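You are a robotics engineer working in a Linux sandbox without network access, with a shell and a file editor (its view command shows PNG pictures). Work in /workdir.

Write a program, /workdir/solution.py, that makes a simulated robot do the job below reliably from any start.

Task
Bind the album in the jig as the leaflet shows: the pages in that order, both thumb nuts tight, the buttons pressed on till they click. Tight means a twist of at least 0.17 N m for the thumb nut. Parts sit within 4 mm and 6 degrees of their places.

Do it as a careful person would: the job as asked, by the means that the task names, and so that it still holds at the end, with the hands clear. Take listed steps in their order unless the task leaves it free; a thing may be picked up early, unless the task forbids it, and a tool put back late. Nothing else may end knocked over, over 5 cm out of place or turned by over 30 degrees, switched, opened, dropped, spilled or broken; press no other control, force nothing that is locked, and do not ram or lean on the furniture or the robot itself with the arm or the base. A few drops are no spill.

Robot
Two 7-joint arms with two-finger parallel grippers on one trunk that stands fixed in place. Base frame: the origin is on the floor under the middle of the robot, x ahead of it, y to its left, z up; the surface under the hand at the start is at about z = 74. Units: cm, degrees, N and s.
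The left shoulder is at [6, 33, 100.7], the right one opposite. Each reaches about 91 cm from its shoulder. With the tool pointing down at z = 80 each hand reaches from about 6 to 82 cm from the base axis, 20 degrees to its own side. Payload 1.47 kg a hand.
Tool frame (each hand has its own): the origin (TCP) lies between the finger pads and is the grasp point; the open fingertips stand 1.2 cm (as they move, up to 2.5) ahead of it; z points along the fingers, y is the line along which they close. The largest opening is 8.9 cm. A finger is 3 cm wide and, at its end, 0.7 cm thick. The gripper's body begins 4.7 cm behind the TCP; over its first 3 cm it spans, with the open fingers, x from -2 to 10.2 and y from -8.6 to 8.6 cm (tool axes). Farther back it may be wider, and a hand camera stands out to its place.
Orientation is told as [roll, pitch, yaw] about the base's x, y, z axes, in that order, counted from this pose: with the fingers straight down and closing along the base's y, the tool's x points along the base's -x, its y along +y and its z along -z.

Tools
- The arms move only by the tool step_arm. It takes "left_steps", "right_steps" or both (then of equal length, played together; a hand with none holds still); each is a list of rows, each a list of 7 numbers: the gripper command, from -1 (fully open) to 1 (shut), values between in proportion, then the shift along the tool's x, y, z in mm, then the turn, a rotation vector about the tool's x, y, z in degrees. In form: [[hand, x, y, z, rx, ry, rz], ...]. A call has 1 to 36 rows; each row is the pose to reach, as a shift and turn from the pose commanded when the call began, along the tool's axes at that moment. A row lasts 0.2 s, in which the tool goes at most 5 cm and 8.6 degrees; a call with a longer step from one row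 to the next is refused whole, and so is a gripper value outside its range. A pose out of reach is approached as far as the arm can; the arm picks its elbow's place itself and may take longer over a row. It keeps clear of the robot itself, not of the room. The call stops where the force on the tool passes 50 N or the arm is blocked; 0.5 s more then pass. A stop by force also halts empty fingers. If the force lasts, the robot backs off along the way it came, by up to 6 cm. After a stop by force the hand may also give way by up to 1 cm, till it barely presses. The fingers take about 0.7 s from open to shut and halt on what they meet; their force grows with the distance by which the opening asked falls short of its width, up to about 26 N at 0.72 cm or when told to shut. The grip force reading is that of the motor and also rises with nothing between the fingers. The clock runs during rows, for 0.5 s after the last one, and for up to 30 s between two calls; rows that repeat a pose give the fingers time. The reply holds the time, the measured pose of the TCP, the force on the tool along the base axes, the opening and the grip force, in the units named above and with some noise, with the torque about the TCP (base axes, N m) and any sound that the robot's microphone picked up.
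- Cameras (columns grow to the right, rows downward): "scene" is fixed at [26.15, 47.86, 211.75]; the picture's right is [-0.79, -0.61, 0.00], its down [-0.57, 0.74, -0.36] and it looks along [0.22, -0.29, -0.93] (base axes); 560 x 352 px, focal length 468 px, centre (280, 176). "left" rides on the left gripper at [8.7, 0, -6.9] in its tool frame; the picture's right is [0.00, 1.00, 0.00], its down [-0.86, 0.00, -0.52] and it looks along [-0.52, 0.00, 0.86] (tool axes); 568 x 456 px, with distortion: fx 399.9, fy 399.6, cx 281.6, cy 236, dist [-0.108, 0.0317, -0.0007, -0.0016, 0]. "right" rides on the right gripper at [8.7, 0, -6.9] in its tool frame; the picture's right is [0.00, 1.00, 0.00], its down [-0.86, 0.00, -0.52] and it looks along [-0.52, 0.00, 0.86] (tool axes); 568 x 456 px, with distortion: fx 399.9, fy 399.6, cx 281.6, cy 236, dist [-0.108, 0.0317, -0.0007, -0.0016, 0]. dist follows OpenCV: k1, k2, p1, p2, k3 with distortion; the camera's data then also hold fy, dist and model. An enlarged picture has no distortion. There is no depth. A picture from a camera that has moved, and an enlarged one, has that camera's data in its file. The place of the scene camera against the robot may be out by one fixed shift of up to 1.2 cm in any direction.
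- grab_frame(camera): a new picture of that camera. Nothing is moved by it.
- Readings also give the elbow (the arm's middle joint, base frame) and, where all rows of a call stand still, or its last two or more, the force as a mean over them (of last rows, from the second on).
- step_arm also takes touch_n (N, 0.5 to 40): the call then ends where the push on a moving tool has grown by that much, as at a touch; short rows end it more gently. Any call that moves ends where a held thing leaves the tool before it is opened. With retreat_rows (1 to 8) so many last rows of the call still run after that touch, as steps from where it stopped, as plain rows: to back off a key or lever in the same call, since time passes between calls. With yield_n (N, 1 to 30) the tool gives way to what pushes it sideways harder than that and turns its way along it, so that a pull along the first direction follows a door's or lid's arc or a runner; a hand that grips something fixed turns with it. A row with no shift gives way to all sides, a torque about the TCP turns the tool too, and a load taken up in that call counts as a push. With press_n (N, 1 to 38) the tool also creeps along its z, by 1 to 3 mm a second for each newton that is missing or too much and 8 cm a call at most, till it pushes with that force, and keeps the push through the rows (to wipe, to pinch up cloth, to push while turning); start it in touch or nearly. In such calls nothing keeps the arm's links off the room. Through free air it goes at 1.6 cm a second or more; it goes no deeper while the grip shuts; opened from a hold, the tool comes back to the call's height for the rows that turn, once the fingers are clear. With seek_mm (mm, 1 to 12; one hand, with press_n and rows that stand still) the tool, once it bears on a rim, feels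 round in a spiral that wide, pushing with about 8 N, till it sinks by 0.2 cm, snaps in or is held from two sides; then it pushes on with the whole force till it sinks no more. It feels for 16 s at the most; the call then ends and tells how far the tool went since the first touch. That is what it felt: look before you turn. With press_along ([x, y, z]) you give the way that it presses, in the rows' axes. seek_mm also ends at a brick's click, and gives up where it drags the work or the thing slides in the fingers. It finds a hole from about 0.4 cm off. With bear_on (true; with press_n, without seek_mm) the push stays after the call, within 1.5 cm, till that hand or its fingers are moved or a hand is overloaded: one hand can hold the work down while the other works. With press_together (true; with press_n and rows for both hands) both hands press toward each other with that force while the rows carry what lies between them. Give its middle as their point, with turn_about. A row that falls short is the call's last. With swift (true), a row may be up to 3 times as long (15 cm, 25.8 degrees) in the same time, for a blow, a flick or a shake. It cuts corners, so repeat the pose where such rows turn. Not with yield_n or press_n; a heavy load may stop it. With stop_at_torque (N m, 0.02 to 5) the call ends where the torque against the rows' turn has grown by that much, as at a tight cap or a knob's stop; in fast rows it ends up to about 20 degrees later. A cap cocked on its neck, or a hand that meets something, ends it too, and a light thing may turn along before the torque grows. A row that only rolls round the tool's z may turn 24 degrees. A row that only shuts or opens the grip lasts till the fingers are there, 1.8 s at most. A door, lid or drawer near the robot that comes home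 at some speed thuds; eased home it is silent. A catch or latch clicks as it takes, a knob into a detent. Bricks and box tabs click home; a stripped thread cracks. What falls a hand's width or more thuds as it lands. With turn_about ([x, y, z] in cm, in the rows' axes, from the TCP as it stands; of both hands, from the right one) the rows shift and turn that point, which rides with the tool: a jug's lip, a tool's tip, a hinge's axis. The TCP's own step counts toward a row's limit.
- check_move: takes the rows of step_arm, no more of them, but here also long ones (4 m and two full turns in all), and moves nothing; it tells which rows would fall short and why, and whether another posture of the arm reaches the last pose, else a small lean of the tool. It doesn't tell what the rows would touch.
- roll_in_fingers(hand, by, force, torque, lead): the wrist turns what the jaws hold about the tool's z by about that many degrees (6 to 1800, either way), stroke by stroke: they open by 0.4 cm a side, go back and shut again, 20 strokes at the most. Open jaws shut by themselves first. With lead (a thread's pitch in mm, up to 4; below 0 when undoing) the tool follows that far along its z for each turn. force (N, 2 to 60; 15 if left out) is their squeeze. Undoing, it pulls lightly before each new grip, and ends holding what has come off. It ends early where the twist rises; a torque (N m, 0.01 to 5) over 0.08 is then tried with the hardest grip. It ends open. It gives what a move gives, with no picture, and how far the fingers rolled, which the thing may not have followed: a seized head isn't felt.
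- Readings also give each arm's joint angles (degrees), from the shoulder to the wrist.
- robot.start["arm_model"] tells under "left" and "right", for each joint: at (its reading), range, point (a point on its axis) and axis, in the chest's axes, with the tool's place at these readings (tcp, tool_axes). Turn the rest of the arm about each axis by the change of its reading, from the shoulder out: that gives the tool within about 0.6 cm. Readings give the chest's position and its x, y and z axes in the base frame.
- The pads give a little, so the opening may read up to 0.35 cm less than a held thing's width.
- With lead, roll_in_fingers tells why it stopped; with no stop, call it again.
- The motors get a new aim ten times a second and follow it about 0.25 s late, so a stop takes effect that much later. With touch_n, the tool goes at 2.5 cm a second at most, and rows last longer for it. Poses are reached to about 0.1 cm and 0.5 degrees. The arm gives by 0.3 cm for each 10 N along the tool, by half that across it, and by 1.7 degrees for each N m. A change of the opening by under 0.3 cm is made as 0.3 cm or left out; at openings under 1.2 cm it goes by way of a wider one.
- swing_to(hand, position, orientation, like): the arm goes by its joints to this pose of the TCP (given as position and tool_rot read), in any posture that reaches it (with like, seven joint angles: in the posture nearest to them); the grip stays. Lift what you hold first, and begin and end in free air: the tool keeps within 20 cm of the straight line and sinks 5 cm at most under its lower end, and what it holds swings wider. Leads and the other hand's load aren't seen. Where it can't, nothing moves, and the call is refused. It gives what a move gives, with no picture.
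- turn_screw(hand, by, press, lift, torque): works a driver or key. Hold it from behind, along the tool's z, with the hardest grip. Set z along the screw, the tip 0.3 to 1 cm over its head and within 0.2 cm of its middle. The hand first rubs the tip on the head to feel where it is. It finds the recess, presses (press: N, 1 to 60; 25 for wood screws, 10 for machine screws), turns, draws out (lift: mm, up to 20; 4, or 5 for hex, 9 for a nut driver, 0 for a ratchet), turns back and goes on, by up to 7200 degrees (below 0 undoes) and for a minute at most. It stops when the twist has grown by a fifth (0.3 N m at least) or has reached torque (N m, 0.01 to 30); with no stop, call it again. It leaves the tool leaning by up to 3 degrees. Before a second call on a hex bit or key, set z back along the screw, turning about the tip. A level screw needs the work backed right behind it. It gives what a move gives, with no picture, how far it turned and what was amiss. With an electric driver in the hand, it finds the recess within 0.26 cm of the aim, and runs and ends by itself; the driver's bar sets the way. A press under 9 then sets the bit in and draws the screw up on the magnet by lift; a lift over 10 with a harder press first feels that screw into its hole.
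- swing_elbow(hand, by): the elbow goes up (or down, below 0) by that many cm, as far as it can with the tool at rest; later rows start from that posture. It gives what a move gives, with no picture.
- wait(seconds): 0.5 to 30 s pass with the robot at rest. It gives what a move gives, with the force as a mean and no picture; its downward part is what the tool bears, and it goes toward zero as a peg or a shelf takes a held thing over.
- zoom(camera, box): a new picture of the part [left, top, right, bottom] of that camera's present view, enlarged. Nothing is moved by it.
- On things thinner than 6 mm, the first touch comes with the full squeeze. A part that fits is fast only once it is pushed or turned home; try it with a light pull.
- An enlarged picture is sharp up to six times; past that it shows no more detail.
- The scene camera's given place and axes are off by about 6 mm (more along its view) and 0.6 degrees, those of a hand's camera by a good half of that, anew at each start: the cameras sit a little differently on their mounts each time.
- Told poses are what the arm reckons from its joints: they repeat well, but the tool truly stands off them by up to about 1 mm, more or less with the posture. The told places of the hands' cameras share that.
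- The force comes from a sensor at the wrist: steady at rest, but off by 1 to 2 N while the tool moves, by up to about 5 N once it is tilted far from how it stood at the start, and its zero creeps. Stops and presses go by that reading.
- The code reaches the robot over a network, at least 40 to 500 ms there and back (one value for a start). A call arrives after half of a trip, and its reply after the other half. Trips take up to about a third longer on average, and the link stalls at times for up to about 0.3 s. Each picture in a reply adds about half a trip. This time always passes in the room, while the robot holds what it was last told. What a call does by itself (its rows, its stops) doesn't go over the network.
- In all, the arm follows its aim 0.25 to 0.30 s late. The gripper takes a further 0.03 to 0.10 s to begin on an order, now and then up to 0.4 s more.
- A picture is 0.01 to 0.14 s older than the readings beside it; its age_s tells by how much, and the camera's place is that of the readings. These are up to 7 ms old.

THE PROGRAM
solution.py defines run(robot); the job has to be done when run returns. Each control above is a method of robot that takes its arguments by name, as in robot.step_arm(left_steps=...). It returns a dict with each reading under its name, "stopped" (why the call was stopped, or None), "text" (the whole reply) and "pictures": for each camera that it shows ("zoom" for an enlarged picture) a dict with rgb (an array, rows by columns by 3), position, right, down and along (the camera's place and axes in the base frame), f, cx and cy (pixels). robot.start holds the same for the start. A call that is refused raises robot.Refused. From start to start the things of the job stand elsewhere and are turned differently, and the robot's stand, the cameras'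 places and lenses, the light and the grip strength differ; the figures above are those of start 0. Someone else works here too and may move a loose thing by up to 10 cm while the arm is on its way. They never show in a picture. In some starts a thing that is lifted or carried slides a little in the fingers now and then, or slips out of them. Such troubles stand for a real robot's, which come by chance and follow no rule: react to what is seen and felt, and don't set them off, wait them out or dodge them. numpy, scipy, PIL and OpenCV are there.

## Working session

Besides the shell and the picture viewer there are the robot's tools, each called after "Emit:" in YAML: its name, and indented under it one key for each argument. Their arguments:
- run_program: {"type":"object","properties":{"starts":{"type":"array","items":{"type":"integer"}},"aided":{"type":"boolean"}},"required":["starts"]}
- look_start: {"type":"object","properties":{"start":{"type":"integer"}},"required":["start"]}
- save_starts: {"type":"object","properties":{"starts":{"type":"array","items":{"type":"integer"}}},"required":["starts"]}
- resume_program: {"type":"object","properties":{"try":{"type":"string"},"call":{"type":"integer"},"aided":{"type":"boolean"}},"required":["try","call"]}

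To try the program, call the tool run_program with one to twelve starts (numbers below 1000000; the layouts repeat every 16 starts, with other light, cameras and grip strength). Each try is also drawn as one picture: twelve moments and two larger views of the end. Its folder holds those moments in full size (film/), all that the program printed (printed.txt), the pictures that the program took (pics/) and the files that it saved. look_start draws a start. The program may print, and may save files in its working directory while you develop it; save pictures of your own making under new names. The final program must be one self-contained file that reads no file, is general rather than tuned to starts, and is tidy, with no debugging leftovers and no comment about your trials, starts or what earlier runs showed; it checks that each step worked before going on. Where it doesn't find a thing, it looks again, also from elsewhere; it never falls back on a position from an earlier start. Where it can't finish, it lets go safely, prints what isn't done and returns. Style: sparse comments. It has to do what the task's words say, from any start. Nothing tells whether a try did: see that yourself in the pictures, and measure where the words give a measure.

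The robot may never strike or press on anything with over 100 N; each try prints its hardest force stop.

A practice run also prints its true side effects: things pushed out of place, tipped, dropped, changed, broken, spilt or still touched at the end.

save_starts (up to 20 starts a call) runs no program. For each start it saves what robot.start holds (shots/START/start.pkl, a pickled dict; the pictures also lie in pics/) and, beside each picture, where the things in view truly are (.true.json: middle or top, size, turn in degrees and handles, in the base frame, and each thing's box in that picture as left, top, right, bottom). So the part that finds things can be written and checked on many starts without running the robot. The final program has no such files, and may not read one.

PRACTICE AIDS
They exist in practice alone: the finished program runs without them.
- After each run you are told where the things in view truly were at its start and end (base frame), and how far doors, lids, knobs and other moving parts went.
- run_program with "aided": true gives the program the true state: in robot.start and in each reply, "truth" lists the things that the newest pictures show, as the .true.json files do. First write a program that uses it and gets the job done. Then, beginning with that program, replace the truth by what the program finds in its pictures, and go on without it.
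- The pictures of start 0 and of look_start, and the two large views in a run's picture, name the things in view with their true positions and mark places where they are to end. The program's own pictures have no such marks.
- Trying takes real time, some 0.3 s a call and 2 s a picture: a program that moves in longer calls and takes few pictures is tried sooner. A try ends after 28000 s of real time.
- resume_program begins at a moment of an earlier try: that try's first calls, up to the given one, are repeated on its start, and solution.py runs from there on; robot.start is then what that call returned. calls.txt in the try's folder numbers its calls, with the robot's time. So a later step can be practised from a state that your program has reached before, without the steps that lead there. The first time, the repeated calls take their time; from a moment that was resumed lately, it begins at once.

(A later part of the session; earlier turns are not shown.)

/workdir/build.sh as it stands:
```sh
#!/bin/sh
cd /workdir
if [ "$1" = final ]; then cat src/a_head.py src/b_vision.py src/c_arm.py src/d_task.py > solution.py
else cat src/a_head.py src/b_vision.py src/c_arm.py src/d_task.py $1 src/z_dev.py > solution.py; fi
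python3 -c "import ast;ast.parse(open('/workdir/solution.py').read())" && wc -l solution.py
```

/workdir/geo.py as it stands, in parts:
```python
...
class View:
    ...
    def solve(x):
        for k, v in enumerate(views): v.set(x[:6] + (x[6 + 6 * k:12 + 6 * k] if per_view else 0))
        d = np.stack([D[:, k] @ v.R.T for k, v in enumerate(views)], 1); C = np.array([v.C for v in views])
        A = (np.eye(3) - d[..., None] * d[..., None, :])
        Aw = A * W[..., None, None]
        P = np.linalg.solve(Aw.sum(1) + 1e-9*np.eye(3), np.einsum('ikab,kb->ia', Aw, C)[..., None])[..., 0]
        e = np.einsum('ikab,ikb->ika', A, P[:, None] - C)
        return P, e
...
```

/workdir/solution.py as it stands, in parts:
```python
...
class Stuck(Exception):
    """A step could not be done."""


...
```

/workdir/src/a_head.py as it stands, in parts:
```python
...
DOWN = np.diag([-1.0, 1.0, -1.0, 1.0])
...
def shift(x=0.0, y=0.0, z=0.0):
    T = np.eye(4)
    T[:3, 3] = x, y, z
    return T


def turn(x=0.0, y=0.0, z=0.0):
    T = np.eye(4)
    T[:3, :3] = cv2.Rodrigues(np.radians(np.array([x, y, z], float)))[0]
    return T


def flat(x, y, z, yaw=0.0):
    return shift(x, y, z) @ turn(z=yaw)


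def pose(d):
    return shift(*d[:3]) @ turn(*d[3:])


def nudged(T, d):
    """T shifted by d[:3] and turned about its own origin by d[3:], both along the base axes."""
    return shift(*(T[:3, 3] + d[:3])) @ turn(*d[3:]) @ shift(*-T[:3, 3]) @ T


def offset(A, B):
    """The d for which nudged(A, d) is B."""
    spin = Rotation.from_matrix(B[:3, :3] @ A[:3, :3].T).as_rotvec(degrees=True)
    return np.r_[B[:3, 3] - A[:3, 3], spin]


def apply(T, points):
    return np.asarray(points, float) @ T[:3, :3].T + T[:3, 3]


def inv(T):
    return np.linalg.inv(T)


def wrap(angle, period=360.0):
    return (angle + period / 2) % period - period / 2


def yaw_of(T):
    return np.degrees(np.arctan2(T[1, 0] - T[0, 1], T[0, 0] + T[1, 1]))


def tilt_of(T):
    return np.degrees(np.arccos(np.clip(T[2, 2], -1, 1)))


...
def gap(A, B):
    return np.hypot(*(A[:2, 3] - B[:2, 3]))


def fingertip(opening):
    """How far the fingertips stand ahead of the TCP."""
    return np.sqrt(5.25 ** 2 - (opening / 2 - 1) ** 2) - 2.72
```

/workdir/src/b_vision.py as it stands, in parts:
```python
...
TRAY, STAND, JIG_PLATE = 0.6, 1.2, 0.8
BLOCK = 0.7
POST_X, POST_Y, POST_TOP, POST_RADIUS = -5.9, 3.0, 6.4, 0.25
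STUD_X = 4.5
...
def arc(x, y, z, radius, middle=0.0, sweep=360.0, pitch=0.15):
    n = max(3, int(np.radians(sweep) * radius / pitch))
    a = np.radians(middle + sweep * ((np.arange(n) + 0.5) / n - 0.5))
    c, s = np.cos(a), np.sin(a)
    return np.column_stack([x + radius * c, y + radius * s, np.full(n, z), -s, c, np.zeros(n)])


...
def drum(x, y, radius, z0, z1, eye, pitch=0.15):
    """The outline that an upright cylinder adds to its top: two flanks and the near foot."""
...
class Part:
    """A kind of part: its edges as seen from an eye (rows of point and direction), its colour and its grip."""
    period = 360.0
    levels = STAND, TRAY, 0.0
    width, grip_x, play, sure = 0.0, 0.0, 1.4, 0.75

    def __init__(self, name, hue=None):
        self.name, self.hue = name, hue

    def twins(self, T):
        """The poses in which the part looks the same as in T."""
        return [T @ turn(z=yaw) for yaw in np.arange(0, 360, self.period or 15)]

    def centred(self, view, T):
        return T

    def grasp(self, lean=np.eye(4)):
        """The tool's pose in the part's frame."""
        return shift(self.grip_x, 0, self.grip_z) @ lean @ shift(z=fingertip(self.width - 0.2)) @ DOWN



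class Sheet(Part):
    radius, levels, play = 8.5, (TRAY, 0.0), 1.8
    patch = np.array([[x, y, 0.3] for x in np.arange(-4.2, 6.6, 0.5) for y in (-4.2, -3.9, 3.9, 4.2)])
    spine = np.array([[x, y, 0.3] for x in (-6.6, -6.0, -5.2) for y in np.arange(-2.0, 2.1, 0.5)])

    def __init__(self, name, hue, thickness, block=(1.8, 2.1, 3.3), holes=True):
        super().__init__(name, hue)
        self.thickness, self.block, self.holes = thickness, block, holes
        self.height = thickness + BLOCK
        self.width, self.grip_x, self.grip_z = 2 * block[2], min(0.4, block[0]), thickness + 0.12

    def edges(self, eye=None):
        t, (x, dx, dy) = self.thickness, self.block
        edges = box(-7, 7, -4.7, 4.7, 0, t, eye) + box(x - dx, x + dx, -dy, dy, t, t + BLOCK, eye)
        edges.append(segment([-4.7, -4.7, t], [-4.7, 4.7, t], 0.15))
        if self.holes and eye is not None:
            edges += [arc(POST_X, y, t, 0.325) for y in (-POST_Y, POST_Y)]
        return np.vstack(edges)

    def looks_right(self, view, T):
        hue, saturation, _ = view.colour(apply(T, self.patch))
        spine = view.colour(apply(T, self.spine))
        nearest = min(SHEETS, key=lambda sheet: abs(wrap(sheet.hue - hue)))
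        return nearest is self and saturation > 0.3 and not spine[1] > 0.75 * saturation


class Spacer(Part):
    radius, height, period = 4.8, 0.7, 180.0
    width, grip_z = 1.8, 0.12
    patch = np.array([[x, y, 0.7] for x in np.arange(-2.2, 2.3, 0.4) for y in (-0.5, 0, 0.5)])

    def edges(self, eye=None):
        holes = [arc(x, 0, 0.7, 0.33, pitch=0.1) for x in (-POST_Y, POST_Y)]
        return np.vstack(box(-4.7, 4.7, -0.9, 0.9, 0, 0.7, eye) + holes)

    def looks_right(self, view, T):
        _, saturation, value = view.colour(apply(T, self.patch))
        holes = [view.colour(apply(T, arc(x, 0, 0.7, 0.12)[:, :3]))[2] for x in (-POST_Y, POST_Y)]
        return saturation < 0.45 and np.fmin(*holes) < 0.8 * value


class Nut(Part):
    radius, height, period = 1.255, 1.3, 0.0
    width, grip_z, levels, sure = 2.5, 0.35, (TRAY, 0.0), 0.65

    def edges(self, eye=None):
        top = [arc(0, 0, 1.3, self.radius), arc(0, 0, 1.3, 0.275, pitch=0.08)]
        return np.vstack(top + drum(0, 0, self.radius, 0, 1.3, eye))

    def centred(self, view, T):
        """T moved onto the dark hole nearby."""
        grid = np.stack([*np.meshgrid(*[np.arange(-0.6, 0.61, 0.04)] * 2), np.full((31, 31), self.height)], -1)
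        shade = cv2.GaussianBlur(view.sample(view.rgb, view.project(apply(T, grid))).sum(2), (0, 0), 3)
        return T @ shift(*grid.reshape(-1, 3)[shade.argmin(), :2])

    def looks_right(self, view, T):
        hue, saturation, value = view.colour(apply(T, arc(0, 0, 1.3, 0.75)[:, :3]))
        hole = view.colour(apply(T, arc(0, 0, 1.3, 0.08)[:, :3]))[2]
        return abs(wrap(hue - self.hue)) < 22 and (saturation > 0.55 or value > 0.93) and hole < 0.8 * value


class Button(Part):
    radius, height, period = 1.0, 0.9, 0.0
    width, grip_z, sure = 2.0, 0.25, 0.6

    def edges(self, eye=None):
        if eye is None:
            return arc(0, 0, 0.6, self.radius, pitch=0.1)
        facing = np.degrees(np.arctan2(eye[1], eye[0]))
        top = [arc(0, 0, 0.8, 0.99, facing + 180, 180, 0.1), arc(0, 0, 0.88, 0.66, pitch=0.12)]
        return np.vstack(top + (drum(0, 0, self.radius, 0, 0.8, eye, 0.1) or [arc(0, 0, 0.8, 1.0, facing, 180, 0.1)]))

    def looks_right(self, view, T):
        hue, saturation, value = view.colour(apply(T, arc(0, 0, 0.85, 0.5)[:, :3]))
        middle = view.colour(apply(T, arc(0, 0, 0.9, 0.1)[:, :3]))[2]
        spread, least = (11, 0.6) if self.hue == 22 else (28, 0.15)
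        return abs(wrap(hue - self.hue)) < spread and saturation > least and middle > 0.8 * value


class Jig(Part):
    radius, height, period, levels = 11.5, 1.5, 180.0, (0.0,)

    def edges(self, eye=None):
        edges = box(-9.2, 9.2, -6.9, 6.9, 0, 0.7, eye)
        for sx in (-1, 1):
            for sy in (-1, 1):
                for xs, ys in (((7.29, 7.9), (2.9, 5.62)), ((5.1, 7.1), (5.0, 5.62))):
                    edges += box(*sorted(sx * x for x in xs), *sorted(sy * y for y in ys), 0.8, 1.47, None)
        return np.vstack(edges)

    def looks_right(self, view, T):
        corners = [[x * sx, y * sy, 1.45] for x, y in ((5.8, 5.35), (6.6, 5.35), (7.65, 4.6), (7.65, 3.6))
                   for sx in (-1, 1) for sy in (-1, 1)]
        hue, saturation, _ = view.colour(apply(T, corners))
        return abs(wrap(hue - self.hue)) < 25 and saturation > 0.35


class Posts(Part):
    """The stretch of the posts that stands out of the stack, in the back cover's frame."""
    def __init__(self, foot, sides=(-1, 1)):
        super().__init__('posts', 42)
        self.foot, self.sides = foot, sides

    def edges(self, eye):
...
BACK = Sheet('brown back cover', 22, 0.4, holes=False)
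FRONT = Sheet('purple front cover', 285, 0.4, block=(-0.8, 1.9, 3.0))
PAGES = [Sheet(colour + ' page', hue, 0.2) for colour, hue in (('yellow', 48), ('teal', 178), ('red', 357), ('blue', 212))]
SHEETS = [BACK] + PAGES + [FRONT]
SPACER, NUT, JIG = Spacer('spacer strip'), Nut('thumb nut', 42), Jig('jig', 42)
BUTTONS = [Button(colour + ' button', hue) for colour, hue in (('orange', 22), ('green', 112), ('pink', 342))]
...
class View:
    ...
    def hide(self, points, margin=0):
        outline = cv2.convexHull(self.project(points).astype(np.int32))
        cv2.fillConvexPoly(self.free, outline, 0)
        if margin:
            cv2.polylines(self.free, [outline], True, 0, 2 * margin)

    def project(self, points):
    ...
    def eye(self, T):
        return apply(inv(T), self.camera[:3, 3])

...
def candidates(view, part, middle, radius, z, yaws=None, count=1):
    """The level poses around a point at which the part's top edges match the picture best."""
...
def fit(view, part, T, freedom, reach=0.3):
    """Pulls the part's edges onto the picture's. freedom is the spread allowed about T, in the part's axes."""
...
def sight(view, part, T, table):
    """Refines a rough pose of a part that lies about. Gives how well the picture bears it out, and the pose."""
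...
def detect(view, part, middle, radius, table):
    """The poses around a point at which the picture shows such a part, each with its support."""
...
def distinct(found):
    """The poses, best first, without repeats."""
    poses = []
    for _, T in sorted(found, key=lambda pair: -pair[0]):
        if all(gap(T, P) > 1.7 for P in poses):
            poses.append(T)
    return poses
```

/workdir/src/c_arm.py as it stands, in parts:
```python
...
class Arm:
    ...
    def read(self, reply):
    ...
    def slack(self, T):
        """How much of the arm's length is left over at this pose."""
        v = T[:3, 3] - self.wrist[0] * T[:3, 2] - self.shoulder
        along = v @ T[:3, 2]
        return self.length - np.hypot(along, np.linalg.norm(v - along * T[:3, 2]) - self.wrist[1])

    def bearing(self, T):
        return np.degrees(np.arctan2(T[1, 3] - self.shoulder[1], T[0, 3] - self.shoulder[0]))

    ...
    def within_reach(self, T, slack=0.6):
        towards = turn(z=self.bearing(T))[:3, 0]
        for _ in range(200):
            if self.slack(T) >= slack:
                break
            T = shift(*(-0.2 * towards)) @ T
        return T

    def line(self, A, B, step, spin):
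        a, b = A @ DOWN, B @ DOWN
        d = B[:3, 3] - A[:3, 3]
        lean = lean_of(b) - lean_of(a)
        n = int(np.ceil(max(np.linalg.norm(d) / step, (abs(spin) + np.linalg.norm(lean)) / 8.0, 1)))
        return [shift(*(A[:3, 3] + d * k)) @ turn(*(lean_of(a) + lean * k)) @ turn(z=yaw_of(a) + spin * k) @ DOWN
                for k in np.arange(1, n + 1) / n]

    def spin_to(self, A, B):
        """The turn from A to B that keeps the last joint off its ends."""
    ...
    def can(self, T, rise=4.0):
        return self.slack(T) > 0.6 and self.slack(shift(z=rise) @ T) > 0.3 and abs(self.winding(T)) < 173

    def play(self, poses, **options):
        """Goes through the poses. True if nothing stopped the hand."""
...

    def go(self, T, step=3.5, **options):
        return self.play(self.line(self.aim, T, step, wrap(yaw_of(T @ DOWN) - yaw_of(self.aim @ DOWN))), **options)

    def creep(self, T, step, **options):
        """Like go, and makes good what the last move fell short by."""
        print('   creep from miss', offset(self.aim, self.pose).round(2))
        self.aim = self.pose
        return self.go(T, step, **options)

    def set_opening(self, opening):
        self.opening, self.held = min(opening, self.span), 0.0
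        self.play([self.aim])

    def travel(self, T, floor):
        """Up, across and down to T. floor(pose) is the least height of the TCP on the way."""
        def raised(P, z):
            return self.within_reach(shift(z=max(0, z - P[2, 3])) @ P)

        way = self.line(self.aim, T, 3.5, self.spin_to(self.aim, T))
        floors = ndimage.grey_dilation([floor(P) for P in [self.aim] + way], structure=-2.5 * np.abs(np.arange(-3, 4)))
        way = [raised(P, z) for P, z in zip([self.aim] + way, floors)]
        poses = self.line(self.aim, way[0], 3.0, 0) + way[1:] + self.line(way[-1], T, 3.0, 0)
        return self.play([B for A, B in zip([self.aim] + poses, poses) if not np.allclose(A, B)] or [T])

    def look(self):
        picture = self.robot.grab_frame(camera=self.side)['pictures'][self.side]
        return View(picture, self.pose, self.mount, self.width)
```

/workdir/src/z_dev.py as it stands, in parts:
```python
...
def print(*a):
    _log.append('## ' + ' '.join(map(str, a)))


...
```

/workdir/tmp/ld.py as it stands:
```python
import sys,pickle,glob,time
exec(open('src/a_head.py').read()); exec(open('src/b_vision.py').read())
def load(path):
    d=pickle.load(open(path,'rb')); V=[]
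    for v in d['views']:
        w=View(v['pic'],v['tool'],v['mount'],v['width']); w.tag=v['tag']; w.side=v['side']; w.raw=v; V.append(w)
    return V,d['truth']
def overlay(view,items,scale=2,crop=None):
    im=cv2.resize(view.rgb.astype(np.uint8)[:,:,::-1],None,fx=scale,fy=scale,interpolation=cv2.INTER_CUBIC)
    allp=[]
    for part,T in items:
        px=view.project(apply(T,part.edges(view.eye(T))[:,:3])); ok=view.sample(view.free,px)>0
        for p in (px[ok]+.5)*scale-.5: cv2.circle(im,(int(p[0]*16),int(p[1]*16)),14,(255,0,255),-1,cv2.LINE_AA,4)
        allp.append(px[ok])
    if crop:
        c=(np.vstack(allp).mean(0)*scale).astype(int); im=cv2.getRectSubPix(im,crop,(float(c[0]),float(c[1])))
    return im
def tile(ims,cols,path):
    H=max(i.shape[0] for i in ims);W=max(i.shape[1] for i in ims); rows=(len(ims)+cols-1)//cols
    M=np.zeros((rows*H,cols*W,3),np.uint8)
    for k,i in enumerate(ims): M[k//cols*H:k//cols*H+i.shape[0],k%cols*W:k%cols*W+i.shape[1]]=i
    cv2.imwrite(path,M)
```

View /workdir/tmp/a.png

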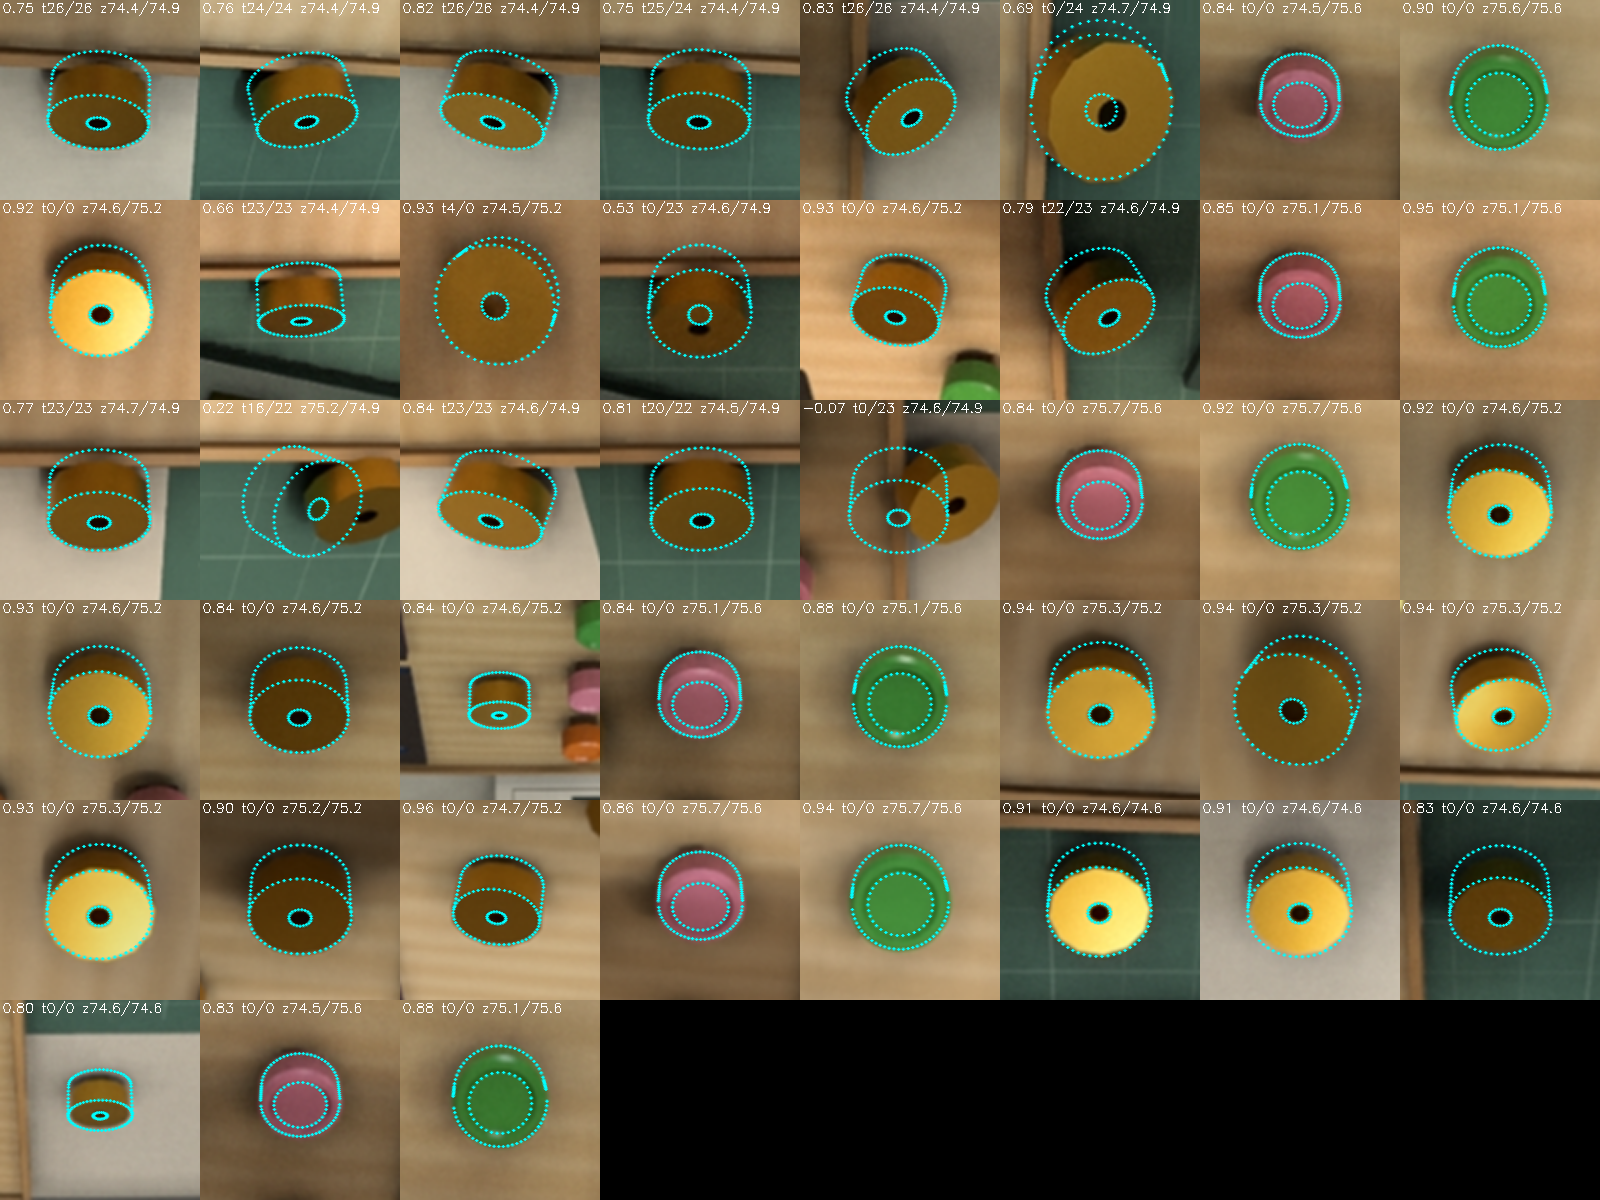

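```bash
cd /workdir && python3 - <<'E'
s=open('src/b_vision.py').read()
s=s.replace("radius, height, period = 1.255, 1.3, 0.0","radius, height, period = 1.222, 1.3, 0.0")
s=s.replace("drum(0, 0, self.radius, 0, 1.3, eye))","drum(0, 0, self.radius, 0.3, 1.3, eye))")
s=s.replace("width, grip_z, levels, sure = 2.5, 0.35,","width, grip_z, levels, sure = 2.45, 0.4,")
s=s.replace("radius, height, period = 1.0, 0.9, 0.0","radius, height, period = 0.965, 0.9, 0.0")
s=s.replace("arc(0, 0, 0.8, 0.99, facing + 180, 180, 0.1), arc(0, 0, 0.88, 0.66, pitch=0.12)","arc(0, 0, 0.8, 0.955, facing + 180, 180, 0.1), arc(0, 0, 0.88, 0.64, pitch=0.12)")
s=s.replace("arc(0, 0, 0.8, 1.0, facing, 180, 0.1)","arc(0, 0, 0.8, 0.955, facing, 180, 0.1)")
s=s.replace("width, grip_z, sure = 2.0, 0.25, 0.6","width, grip_z, sure = 1.95, 0.25, 0.65")
s=s.replace("0.0, 0.0, 1.4, 0.75","0.0, 0.0, 1.4, 0.8")
open('src/b_vision.py','w').write(s)
E
cat > tmp/t11.py <<'E'
exec(open('tmp/ld.py').read())
ims=[]
for s in (11,0,18):
    V,truth=load(f'runs/008_start{s}/data.pkl'); v=V[0]; t=truth[0]
    c=v.camera[:3,3]+v.camera[:3,2]*(75-v.camera[2,3])/v.camera[2,2]
    C=candidates(v,JIG,c,24,74,count=3)
    for T0 in C:
        q,T=sight(v,JIG,T0,74); print(s,T0[:2,3].round(1),yaw_of(T0).round(),'->',T[:3,3].round(1),round(q,2),JIG.looks_right(v,T),t['centre'],t['yaw'])
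    ims.append(overlay(v,[(JIG,sight(v,JIG,C[0],74)[1])],1))
tile(ims,3,'tmp/b.png')
E
python3 tmp/t11.py
```

```text
11 [52.  8.] 162.0 -> [51.8  8.  74. ] 0.69 True [51.9, 7.7, 74.7] -18.0
11 [68.6  2. ] 0.0 -> [69.4  1.8 74. ] 0.35 False [51.9, 7.7, 74.7] -18.0
11 [55.2  4.4] 90.0 -> [55.1  4.6 74. ] 0.33 False [51.9, 7.7, 74.7] -18.0
0 [62.8 12.2] 177.0 -> [62.9 12.4 74. ] 0.67 True [63.3, 12.7, 74.7] -4.0
0 [58.8 -6.6] 0.0 -> [57.8 -7.1 74. ] 0.31 True [63.3, 12.7, 74.7] -4.0
0 [65.   9.6] 87.0 -> [64.7  9.8 74. ] 0.29 False [63.3, 12.7, 74.7] -4.0
18 [57.4 -1. ] 93.0 -> [57.4 -0.9 74. ] 0.75 True [57.2, -0.8, 74.7] -87.0
18 [59. 18.] 0.0 -> [59.  18.5 74. ] 0.46 True [57.2, -0.8, 74.7] -87.0
18 [74.2  4.8] 0.0 -> [74.1  4.7 74. ] 0.32 False [57.2, -0.8, 74.7] -87.0
```

View /workdir/tmp/b.png

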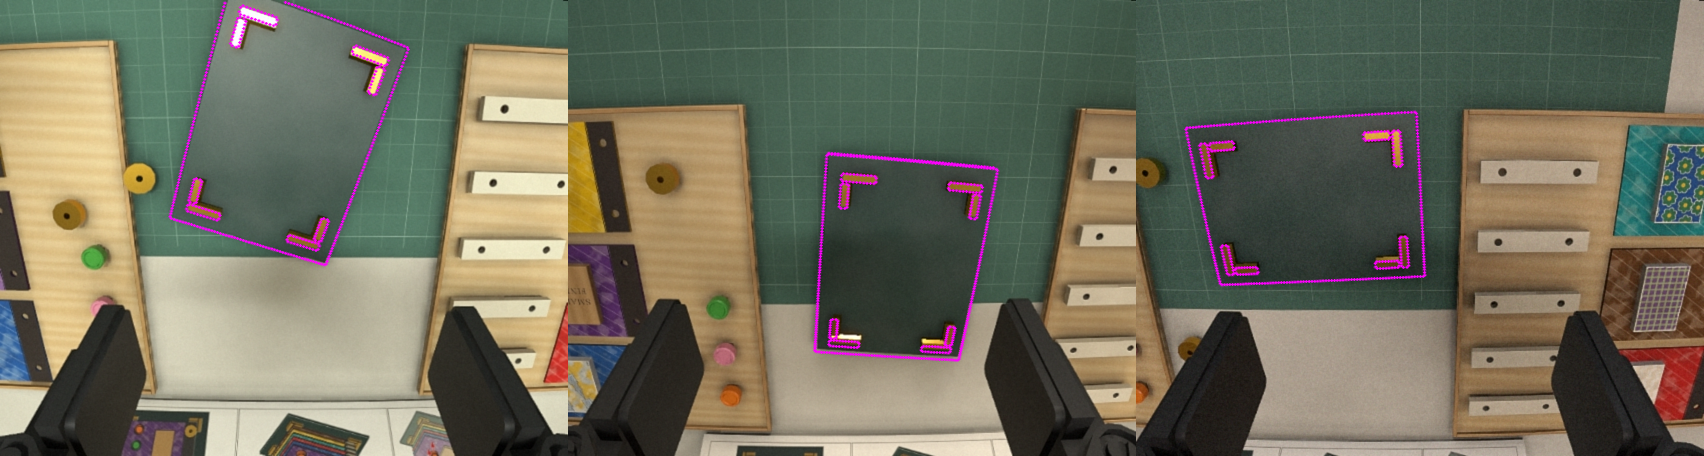

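```bash
cd /workdir && python3 - <<'E'
s=open('src/b_vision.py').read()
s=s.replace("radius, height, period, levels = 11.5, 1.5, 180.0, (0.0,)","radius, height, period, levels, sure = 11.5, 1.5, 180.0, (0.0,), 0.55")
s=s.replace("POST_X, POST_Y, POST_TOP, POST_RADIUS = -5.9, 3.0, 6.4, 0.25","POST_X, POST_Y, POST_TOP, POST_RADIUS, THREAD = -5.9, 3.0, 6.4, 0.25, 1.3")
s=s.replace("        self.foot, self.sides = foot, sides\n","        self.foot, self.sides = min(foot, POST_TOP - 0.2), sides\n")
open('src/b_vision.py','w').write(s)
s=open('src/c_arm.py').read()
a=s.index('    def go(self'); b=s.index('    def look(self')
s=s[:a]+'''    def go(self, T, step=3.5, **options):
        return self.play(self.line(self.aim, T, step), **options)

    def sink(self, T, end, wary, touch=3.0):
        """Goes down over T to the height end above it or to a touch, slowly at the wary heights.
        Makes good what the last move fell short by. Gives the height reached."""
        print('   sink from miss', offset(self.aim, self.pose).round(2))
        self.aim = self.pose
        height, poses = self.pose[2, 3] - T[2, 3], []
        while height > end or not poses:
            height = max(end, height - (0.15 if any(-0.3 < height - z < 0.7 for z in wary) else 0.45))
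            poses.append(shift(z=height) @ T)
        self.play(self.line(self.aim, poses[0], 0.5) + poses[1:], touch_n=touch)
        print('   sank to', offset(T, self.pose).round(2), bool(self.reply['stopped']), self.force)
        return self.pose[2, 3] - T[2, 3]

    def rise(self, height):
        self.go(self.within_reach(shift(z=height) @ self.aim, 0.2), 1.0 if self.held else 1.6)

    def set_opening(self, opening):
        self.opening, self.held = min(opening, self.span), 0.0
        self.play([self.aim])

    def travel(self, T, floor):
        """Up, across and down to T. floor(pose) is the least height of the TCP on the way."""
        way = [self.aim] + self.line(self.aim, T, 3.5, self.spin_to(self.aim, T))
        floors = ndimage.grey_dilation([floor(P) for P in way], structure=-2.5 * np.abs(np.arange(-3, 4)))
        way = [self.within_reach(shift(z=max(0, z - P[2, 3])) @ P, 0.3) for P, z in zip(way, floors)]
        return self.play([P for A, B in zip([self.aim] + way, way + [T]) for P in self.line(A, B, 4.4)])

'''+s[b:]
s=s.replace('''    def line(self, A, B, step, spin):
        a, b = A @ DOWN, B @ DOWN
''','''    def line(self, A, B, step, spin=None):
        a, b = A @ DOWN, B @ DOWN
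        spin = wrap(yaw_of(b) - yaw_of(a)) if spin is None else spin
''')
s=s.replace("(abs(spin) + np.linalg.norm(lean)) / 8.0, 1)))","(abs(spin) + np.linalg.norm(lean)) / 8.0, 1) - 1e-6))")
open('src/c_arm.py','w').write(s)
E
cat > src/d_task.py <<'E'


# The job

SURVEY = [(62, 6), (62, 34), (62, -20)]
WIDER = [(66, 46), (66, 20), (66, -6), (66, -32), (46, 46), (46, 20), (46, -6), (46, -32), (34, 6)]
LOOSE = [0.5, 0.5, 0.5, 5, 5, 5]


class Stuck(Exception):
    """A step could not be done."""


class Amiss(Exception):
    """The held part has to be put down and taken anew."""


class Binder:
    def __init__(self, robot):
        self.robot = robot
        self.arms = [Arm(robot, side) for side in ('left', 'right')]
        self.table = 74.0
        self.active = None
        self.places = {}
        self.album, self.stack = None, 0.0

    # Getting about

    def park(self, arm):
        arm.travel(flat(38, 42 * np.sign(arm.shoulder[1]), self.table + 22, 180) @ DOWN, lambda P: self.table + 16)

    def move(self, arm, T):
        for other in self.arms:
            if other is not arm and self.active in (None, other):
                self.park(other)
        self.active = arm
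        arm.travel(arm.within_reach(T, 0.3), lambda P: self.table + 12)

    def carry(self, arm, part, T):
        """Keeps the part low, except near the posts."""
        posts = self.album @ shift(POST_X)
        near = max(part.radius, 3.0) + 6
        arm.travel(arm.within_reach(T, 0.3), lambda P: self.table + (11 if gap(P, posts) < near and self.stack else 6))

    # Finding things

    def overlook(self, point, yaw=180):
        arm = self.arms[int(point[1] < 0)]
        T = flat(*point, self.table + 24, yaw) @ DOWN @ turn(y=14)
        arm.opening = arm.span
        self.move(arm, shift(*(point - aimed_at(T @ arm.mount, self.table))) @ T)
        return arm.look()

    def matches(self, view, part, radius=24):
        found = detect(view, part, aimed_at(view.camera, self.table), radius, self.table)
        return [(support, T) for support, T in found if part is JIG or not self.stack or gap(T, self.album) > 7.5]

    def survey(self):
        views = [self.overlook(np.array(point)) for point in SURVEY]
        for part in [JIG, SPACER, NUT] + SHEETS + BUTTONS:
            self.places[part] = distinct([match for view in views for match in self.matches(view, part)])
        print('survey', [(p.name[:3], len(v)) for p, v in self.places.items()])

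    def search(self, part, near=None):
        """Looks over the table, first round the given pose, unless a place of such a part is known."""
        points = [(np.array(point), 180) for point in SURVEY + WIDER]
        if near is not None:
            points.sort(key=lambda point: np.linalg.norm(point[0] - near[:2, 3]))
            points = [(near[:2, 3], 180), (near[:2, 3], 120)] + points
        for point, yaw in points:
            if not self.places[part]:
                self.places[part] = distinct(self.matches(self.overlook(point, yaw), part))
                print('search', part.name, point, len(self.places[part]))
        if not self.places[part]:
            raise Stuck('the %s was not found' % part.name)
        return self.places[part].pop(0)

    def recognise(self, view, part, T):
        """The part's pose if it is at T or close by in this picture."""
        support, seen = sight(view, part, T, self.table)
        print('recognise', part.name, seen[:3, 3].round(2), round(yaw_of(seen), 1), round(tilt_of(seen), 1), round(support, 2))
        if support > part.sure and part.looks_right(view, seen):
            return seen
        return min(distinct(self.matches(view, part, 14)), key=lambda P: gap(P, T), default=None)

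    # Getting ready

    def free_spot(self):
        return flat(self.album[0, 3] - 21, self.album[1, 3], self.table, 180)

    def feel_table(self, arm):
        arm.opening = 2.0
        T = shift(z=fingertip(arm.opening)) @ self.free_spot() @ DOWN
        self.move(arm, shift(z=1.2) @ T)
        if not arm.go(shift(z=-1.2) @ T, 0.1, touch_n=2):
            self.table = arm.pose[2, 3] - fingertip(arm.width)
        print('table', self.table)

    def calibrate(self, arm):
        """Corrects the camera's mount from three looks at a sheet, with the hand rolled between them."""
        marks = np.array([[x, y, 0.2] for x in (-7, 0, 7) for y in (-4.7, 4.7)])
        sheets = [(part, T) for part in SHEETS[1:] for T in self.places[part][:1]]
        arm.opening = arm.span
        for part, T in sorted(sheets, key=lambda sheet: -arm.slack(sheet[1] @ DOWN))[:3]:
            views, pixels, poses = [], [], []
            for roll in (120, 0, -120):
                self.move(arm, flat(*T[:2, 3], self.table + 12, arm.bearing(T) + 180 + roll) @ DOWN)
                views.append(arm.look())
                poses.append(self.recognise(views[-1], part, T))
                if poses[-1] is None or gap(poses[-1], poses[0]) > 1.5:
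                    break
                pixels.append(views[-1].project(apply(fit(views[-1], part, poses[-1], LOOSE), marks)))
            else:
                def misfit(p):
                    for view in views:
                        view.camera = view.tool @ nudged(arm.mount, p[:6])
                    points = apply(flat(*p[6:8], level, p[8]), marks)
                    return np.r_[np.ravel([view.project(points) - seen for view, seen in zip(views, pixels)]), p[:6] / 0.4]

                level = self.table + min(part.levels, key=lambda z: abs(self.table + z - poses[0][2, 3]) - z)
                result = least_squares(misfit, np.r_[np.zeros(6), poses[0][:2, 3], yaw_of(poses[0])])
                print('cal', arm.side, result.x.round(3), np.abs(result.fun).max().round(2), level)
                if np.abs(result.fun).max() < 2.5:
                    arm.mount = nudged(arm.mount, result.x[:6])
                    return
        raise Stuck('the %s camera could not be checked' % arm.side)

    def prepare(self):
        def awkwardness(T):
            tools = [T @ shift(x, y, 8) @ DOWN for x, y in ((0, 0), (POST_X, -POST_Y), (POST_X, POST_Y))]
            winding = min(abs(arm.winding(tools[0])) + 100 * (arm.slack(tools[0]) < 2) for arm in self.arms[:1])
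            return -POST_X * -T[0, 0] + 0.4 * max(0, winding - 150) + sum(arm.slack(P) < 1 for P in tools for arm in self.arms)

        self.survey()
        self.album = min(JIG.twins(self.search(JIG)), key=awkwardness) @ shift(z=JIG_PLATE)
        for arm in self.arms[::-1]:
            self.feel_table(arm)
            self.calibrate(arm)
        self.album[2, 3] = self.table + JIG_PLATE
        print('album', self.album[:3, 3], yaw_of(self.album))

    # Taking and putting down

    def reachable(self, arm, part, seats):
        return [seat for seat in seats if arm.can(self.album @ seat @ part.grasp(), POST_TOP + 2 - seat[2, 3])]

    def plan_grasp(self, part, T, seats, arms):
        """The best arm, tool pose and pose of the part for taking it at T."""
        others = [P[:2, 3] for kind in [NUT] + BUTTONS for P in self.places[kind] if gap(P, T) > 1.7]
        options = []
        for arm in arms:
            detour = 0 if self.reachable(arm, part, seats) else 20
            for twin in part.twins(T):
                level = flat(*apply(twin, [0, 0, part.height / 2]), yaw_of(twin)) @ shift(z=0.015 * tilt_of(T) - part.height / 2)
                outward = turn(z=arm.bearing(T) - yaw_of(twin))[:3, 0]
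                fingers = apply(level, [[0, side * (part.width / 2 + 1), 0] for side in (-1, 1)])[:, :2]
                crowding = sum(max(0, 3.2 - np.linalg.norm(finger - P)) for finger in fingers for P in others)
                for lean in range(0, part.most_lean + 1, 3):
                    tool = level @ part.grasp(turn(lean * outward[1], -lean * outward[0]))
                    sideways = lean * abs(outward[1]) + np.degrees(abs(twin[2, 1]))
                    if arm.can(tool):
                        cost = max(detour, 25 * (lean > 0)) + lean + sideways + 5 * crowding + abs(arm.winding(tool)) / 60
                        options.append((cost, arm, tool, twin))
                        break
        if not options:
            raise Stuck('the %s is out of reach' % part.name)
        return min(options, key=lambda option: option[0])[1:]

    def take(self, part, T, seats):
        """Looks at the part from two sides and grips it. Gives the arm and the part's pose in its tool's frame."""
        arm, tool, T = self.plan_grasp(part, T, seats, self.arms)
        views, tops = [], []
        for opening, height, back in ((arm.span, 7, 0 if part.radius > 2 else 4), (part.width + part.play, 3, 0)):
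            arm.opening = min(opening, arm.span)
            stand = arm.within_reach(shift(z=height) @ tool @ shift(-back), 0.3)
            arm.go(stand, 1.5) if views else self.move(arm, stand)
            views.append(arm.look())
            seen = self.recognise(views[-1], part, T)
            if seen is None:
                return None
            best, new_tool, twin = self.plan_grasp(part, seen, seats, self.arms if len(views) == 1 else [arm])
            if gap(seen, T) > 1.5 or best is not arm or abs(wrap(yaw_of(new_tool @ DOWN) - yaw_of(tool @ DOWN))) > 35:
                self.places[part].insert(0, seen)
                return None
            tool, T = new_tool, twin
            tops.append(apply(T, [0, 0, part.height]))
        top = crossing([view.camera[:3, 3] for view in views], tops)
        level = self.table + min(part.levels, key=lambda z: abs(self.table + z + part.height - top[2]))
        print('stereo', (top - tops[1]).round(2), round(top[2] - part.height - level, 2))
        if part.radius < 2:
            T = shift(*(top - tops[1])) @ T
            if tilt_of(T) < 6 and abs(T[2, 3] - level) < 0.3:
                T = fit(views[1], part, flat(*T[:2, 3], level, yaw_of(T)), [0.3, 0.3, 0, 0, 0, 0])
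        _, tool, T = self.plan_grasp(part, T, seats, [arm])
        self.places[part].insert(0, T)
        if arm.sink(tool, 0.0, [0.0]) > 0.3:
            return None
        arm.set_opening(part.width - 0.9)
        if abs(arm.width - part.width) > 0.3:
            arm.set_opening(part.width + part.play)
            return None
        hold = inv(arm.pose) @ T
        hold[1, 3] = 0
        arm.held = arm.width
        self.places[part].pop(0)
        arm.rise(1.5)
        return arm, hold

    def release(self, arm, part):
        arm.set_opening(part.width + 1.0)
        arm.opening = max(arm.opening, 4.0 if part.radius < 2 else 6.0) if False else arm.opening
        arm.rise(6.5)

    def put_down(self, arm, part, hold):
        """Lays the part on the free spot, where both arms reach it."""
        spot = self.free_spot()
        tool = spot @ part.grasp()
        lowest = apply(tool @ hold, part.edges(np.array([0, -50.0, 1]))[:, :3])[:, 2].min()
        tool = shift(z=self.table - min(lowest, (tool @ hold)[2, 3])) @ tool
        self.carry(arm, part, shift(z=2.5) @ tool)
        arm.sink(tool, -0.6, [0.3, 0.0], 2.5)
        T = arm.pose @ hold
        self.release(arm, part)
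        self.places[part].insert(0, flat(*T[:2, 3], self.table, yaw_of(T)))

    # Fitting things

    def in_hand(self, view, part, hold):
        """The held part's pose in the tool's frame."""
        freedom = [0.3, 0.1, 0.2, 1 if part.radius > 5 else 0.05, 2, 1 if part.period else 0]
        T = view.tool @ hold
        for reach in (0.3, 0.1):
            T = fit(view, part, T, freedom, reach)
        print('in hand', part.name, offset(np.eye(4), inv(view.tool @ hold) @ T).round(2), offset(np.eye(4), part.grasp() @ inv(view.tool) @ T).round(2), round(view.support(part, T, 0.3), 2))
        return inv(view.tool) @ T

    def find_album(self, view, mark):
        under = shift(z=-JIG_PLATE if mark is JIG else 0)
        pivot = shift(POST_X)
        T = fit(view, mark, self.album @ under, [0.3, 0.3, 0.03, 0, 0, 1 if getattr(mark, 'sides', (1, 1))[1:] else 0], 0.2)
        print('album', (apply(T @ inv(under), pivot[:3, 3]) - apply(self.album, pivot[:3, 3])).round(2), round(wrap(yaw_of(T) - yaw_of(self.album)), 2), round(view.support(mark, T, 0.02), 2))
        return T @ inv(under)

    def line_up(self, arm, part, hold, seat, mark, clear, back, out=0.0):
        """Holds the part beside its seat, where one picture shows both. Gives the hold."""
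        self.carry(arm, part, self.album @ shift(-out, 0, clear - seat[2, 3]) @ seat @ inv(hold) @ shift(-back))
        view = arm.look()
        hold = self.in_hand(view, part, hold)
        view.hide(apply(view.tool @ hold, part.edges(view.eye(view.tool @ hold))[:, :3]), 4)
        self.album = self.find_album(view, mark)
        return hold

    def check_seated(self, arm, part, seat):
        view = arm.look()
        T = fit(view, part, self.album @ seat, LOOSE[:5] + [2 if part.period else 0])
        print('seated', offset(self.album @ seat, T).round(2), round(view.support(part, T, 0.3), 2))
        return T

    def lay_back(self, arm, part, hold, seat):
        hold = self.line_up(arm, part, hold, seat, JIG, 4.5, 0.2)
        tool = self.album @ seat @ inv(hold)
        arm.go(shift(z=1.5) @ tool, 1.0)
        arm.sink(tool, -0.2, [0.5, 0.0], 4)
        self.release(arm, part)
        T = self.check_seated(arm, part, seat)
        self.album = flat(*T[:2, 3], self.album[2, 3], yaw_of(T))
        self.stack = part.thickness
        return True

    def thread(self, arm, part, hold, seat):
        tips = POST_TOP - seat[2, 3]
        back, out = (3.5, 3.0) if part is SPACER else (7.8 - part.grip_x + POST_X, 0.0)
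        thickness = part.height if part is SPACER else part.thickness
        hold = self.line_up(arm, part, hold, seat, Posts(self.stack), POST_TOP + 1.6, back, out)
        tool = self.album @ seat @ inv(hold)
        arm.go(shift(z=tips + 0.8) @ tool, 1.0)
        if arm.sink(tool, tips - 1.0, [tips]) > tips - 0.7:
            raise Amiss
        for attempt in range(3):
            view = arm.look()
            hold = self.in_hand(view, part, hold)
            top = (inv(self.album) @ view.tool @ hold)[2, 3] + thickness
            album = self.find_album(view, Posts(top))
            print('   off by', offset(self.album @ seat @ inv(hold), tool).round(2), offset(album @ seat @ inv(hold), view.tool).round(2))
            if attempt:
                self.album = album
                tool = self.album @ seat @ inv(hold)
            if arm.sink(tool, -0.2, [tips - THREAD, 0.0]) < 0.25:
                break
            arm.rise(0.4)
        self.release(arm, part)
        self.check_seated(arm, part, seat)
        self.stack += thickness
        return True

    def screw_on(self, arm, part, hold, seat):
        side = int(np.sign(seat[1, 3]))
        hold = self.line_up(arm, part, hold, seat, Posts(self.stack, (side,)), POST_TOP + 1.2, 5.0)
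        tool = self.album @ seat @ inv(hold)
        arm.go(shift(z=THREAD + 0.8) @ tool, 1.0)
        arm.sink(tool, THREAD - 0.6, [THREAD])
        arm.held = 0.0
        for _ in range(5):
            reply = arm.read(self.robot.roll_in_fingers(hand=arm.side, by=1800, torque=0.25, lead=0.8))
            arm.aim = arm.pose
            print('rolled', offset(tool, arm.pose).round(2))
            if reply['stopped'] or arm.pose[2, 3] - tool[2, 3] < 0.1:
                break
        self.release(arm, part)
        self.check_seated(arm, part, seat)
        return True

    def press_on(self, arm, part, hold, seat):
        cover = shift(z=self.stack - FRONT.thickness)
        self.carry(arm, part, self.album @ shift(z=2.5) @ seat @ inv(hold) @ shift(-4))
        view = arm.look()
        hold = self.in_hand(view, part, hold)
        T = fit(view, FRONT, self.album @ cover, [0.3, 0.3, 0.2, 1, 1, 1])
        print('cover', offset(self.album @ cover, T).round(2), round(view.support(FRONT, T, 0.2), 2))
        tool = T @ inv(cover) @ seat @ inv(hold)
        arm.go(shift(z=1.3) @ tool, 1.0)
        arm.sink(tool, -0.2, [0.5, 0.0])
        arm.play([arm.aim] * 10, press_n=20)
        print('pressed', offset(tool, arm.pose).round(2))
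        self.release(arm, part)
        self.check_seated(arm, part, seat)
        return True

    def install(self, part, seats, way):
        print('STATE', part.name, dict(mounts=[a.mount.round(6).tolist() for a in self.arms], table=self.table, album=self.album.round(5).tolist(), stack=self.stack, places={p.name: [T.round(4).tolist() for T in v] for p, v in self.places.items()}))
        T = None
        for _ in range(10):
            T = self.search(part, T)
            try:
                taken = self.take(part, T, seats)
                if taken is None:
                    continue
                arm, hold = taken
                try:
                    options = self.reachable(arm, part, seats)
                    if not options or tilt_of(part.grasp() @ hold) > 7:
                        raise Amiss
                    seat = min(options, key=lambda seat: abs(arm.winding(self.album @ seat @ DOWN)))
                    if way(arm, part, hold, seat):
                        return
                except Amiss:
                    self.put_down(arm, part, hold)
            except Slipped:
                print('slipped')
                T = self.active.pose @ inv(part.grasp())
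                self.places[part].insert(0, flat(*T[:2, 3], self.table + TRAY, yaw_of(T)))
        raise Stuck('the %s could not be fitted' % part.name)

    def steps(self):
        yield BACK, [np.eye(4)], self.lay_back
        for sheet in PAGES + [FRONT]:
            yield SPACER, [flat(POST_X, 0, self.stack, yaw) for yaw in (90, -90)], self.thread
            yield sheet, [shift(z=self.stack)], self.thread
        for y in (-POST_Y, POST_Y):
            yield NUT, [flat(POST_X, y, self.stack, yaw) for yaw in range(0, 360, 30)], self.screw_on
        for button, y in zip(BUTTONS, (-3, 0, 3)):
            yield button, [flat(STUD_X, y, self.stack, yaw) for yaw in (90, -90)], self.press_on


def run(robot):
    binder = Binder(robot)
    binder.prepare()
    for step in binder.steps():
        binder.install(*step)
E
python3 - <<'E'
s=open('/workdir/src/a_head.py').read()
s=s.replace('''def fingertip(''','''def aimed_at(camera, z):
    return camera[:2, 3] + camera[:2, 2] * (z - camera[2, 3]) / camera[2, 2]


def crossing(eyes, points):
    """Where the rays from the eyes through the points pass closest."""
    rays = [(point - eye) / np.linalg.norm(point - eye) for eye, point in zip(eyes, points)]
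    across = [np.eye(3) - np.outer(ray, ray) for ray in rays]
    return np.linalg.solve(sum(across), sum(A @ eye for A, eye in zip(across, eyes)))


def fingertip(''')
open('/workdir/src/a_head.py','w').write(s)
s=open('/workdir/src/b_vision.py').read()
s=s.replace("    levels = STAND, TRAY, 0.0\n","    levels, most_lean = (STAND, TRAY, 0.0), 18\n")
s=s.replace("    radius, levels, play = 8.5, (TRAY, 0.0), 1.8\n","    radius, levels, play, most_lean = 8.5, (TRAY, 0.0), 1.8, 3\n")
s=s.replace("    width, grip_z = 1.8, 0.12\n","    width, grip_z, most_lean = 1.8, 0.12, 9\n")
open('/workdir/src/b_vision.py','w').write(s)
E
./build.sh
```

```text
1046 solution.py
```

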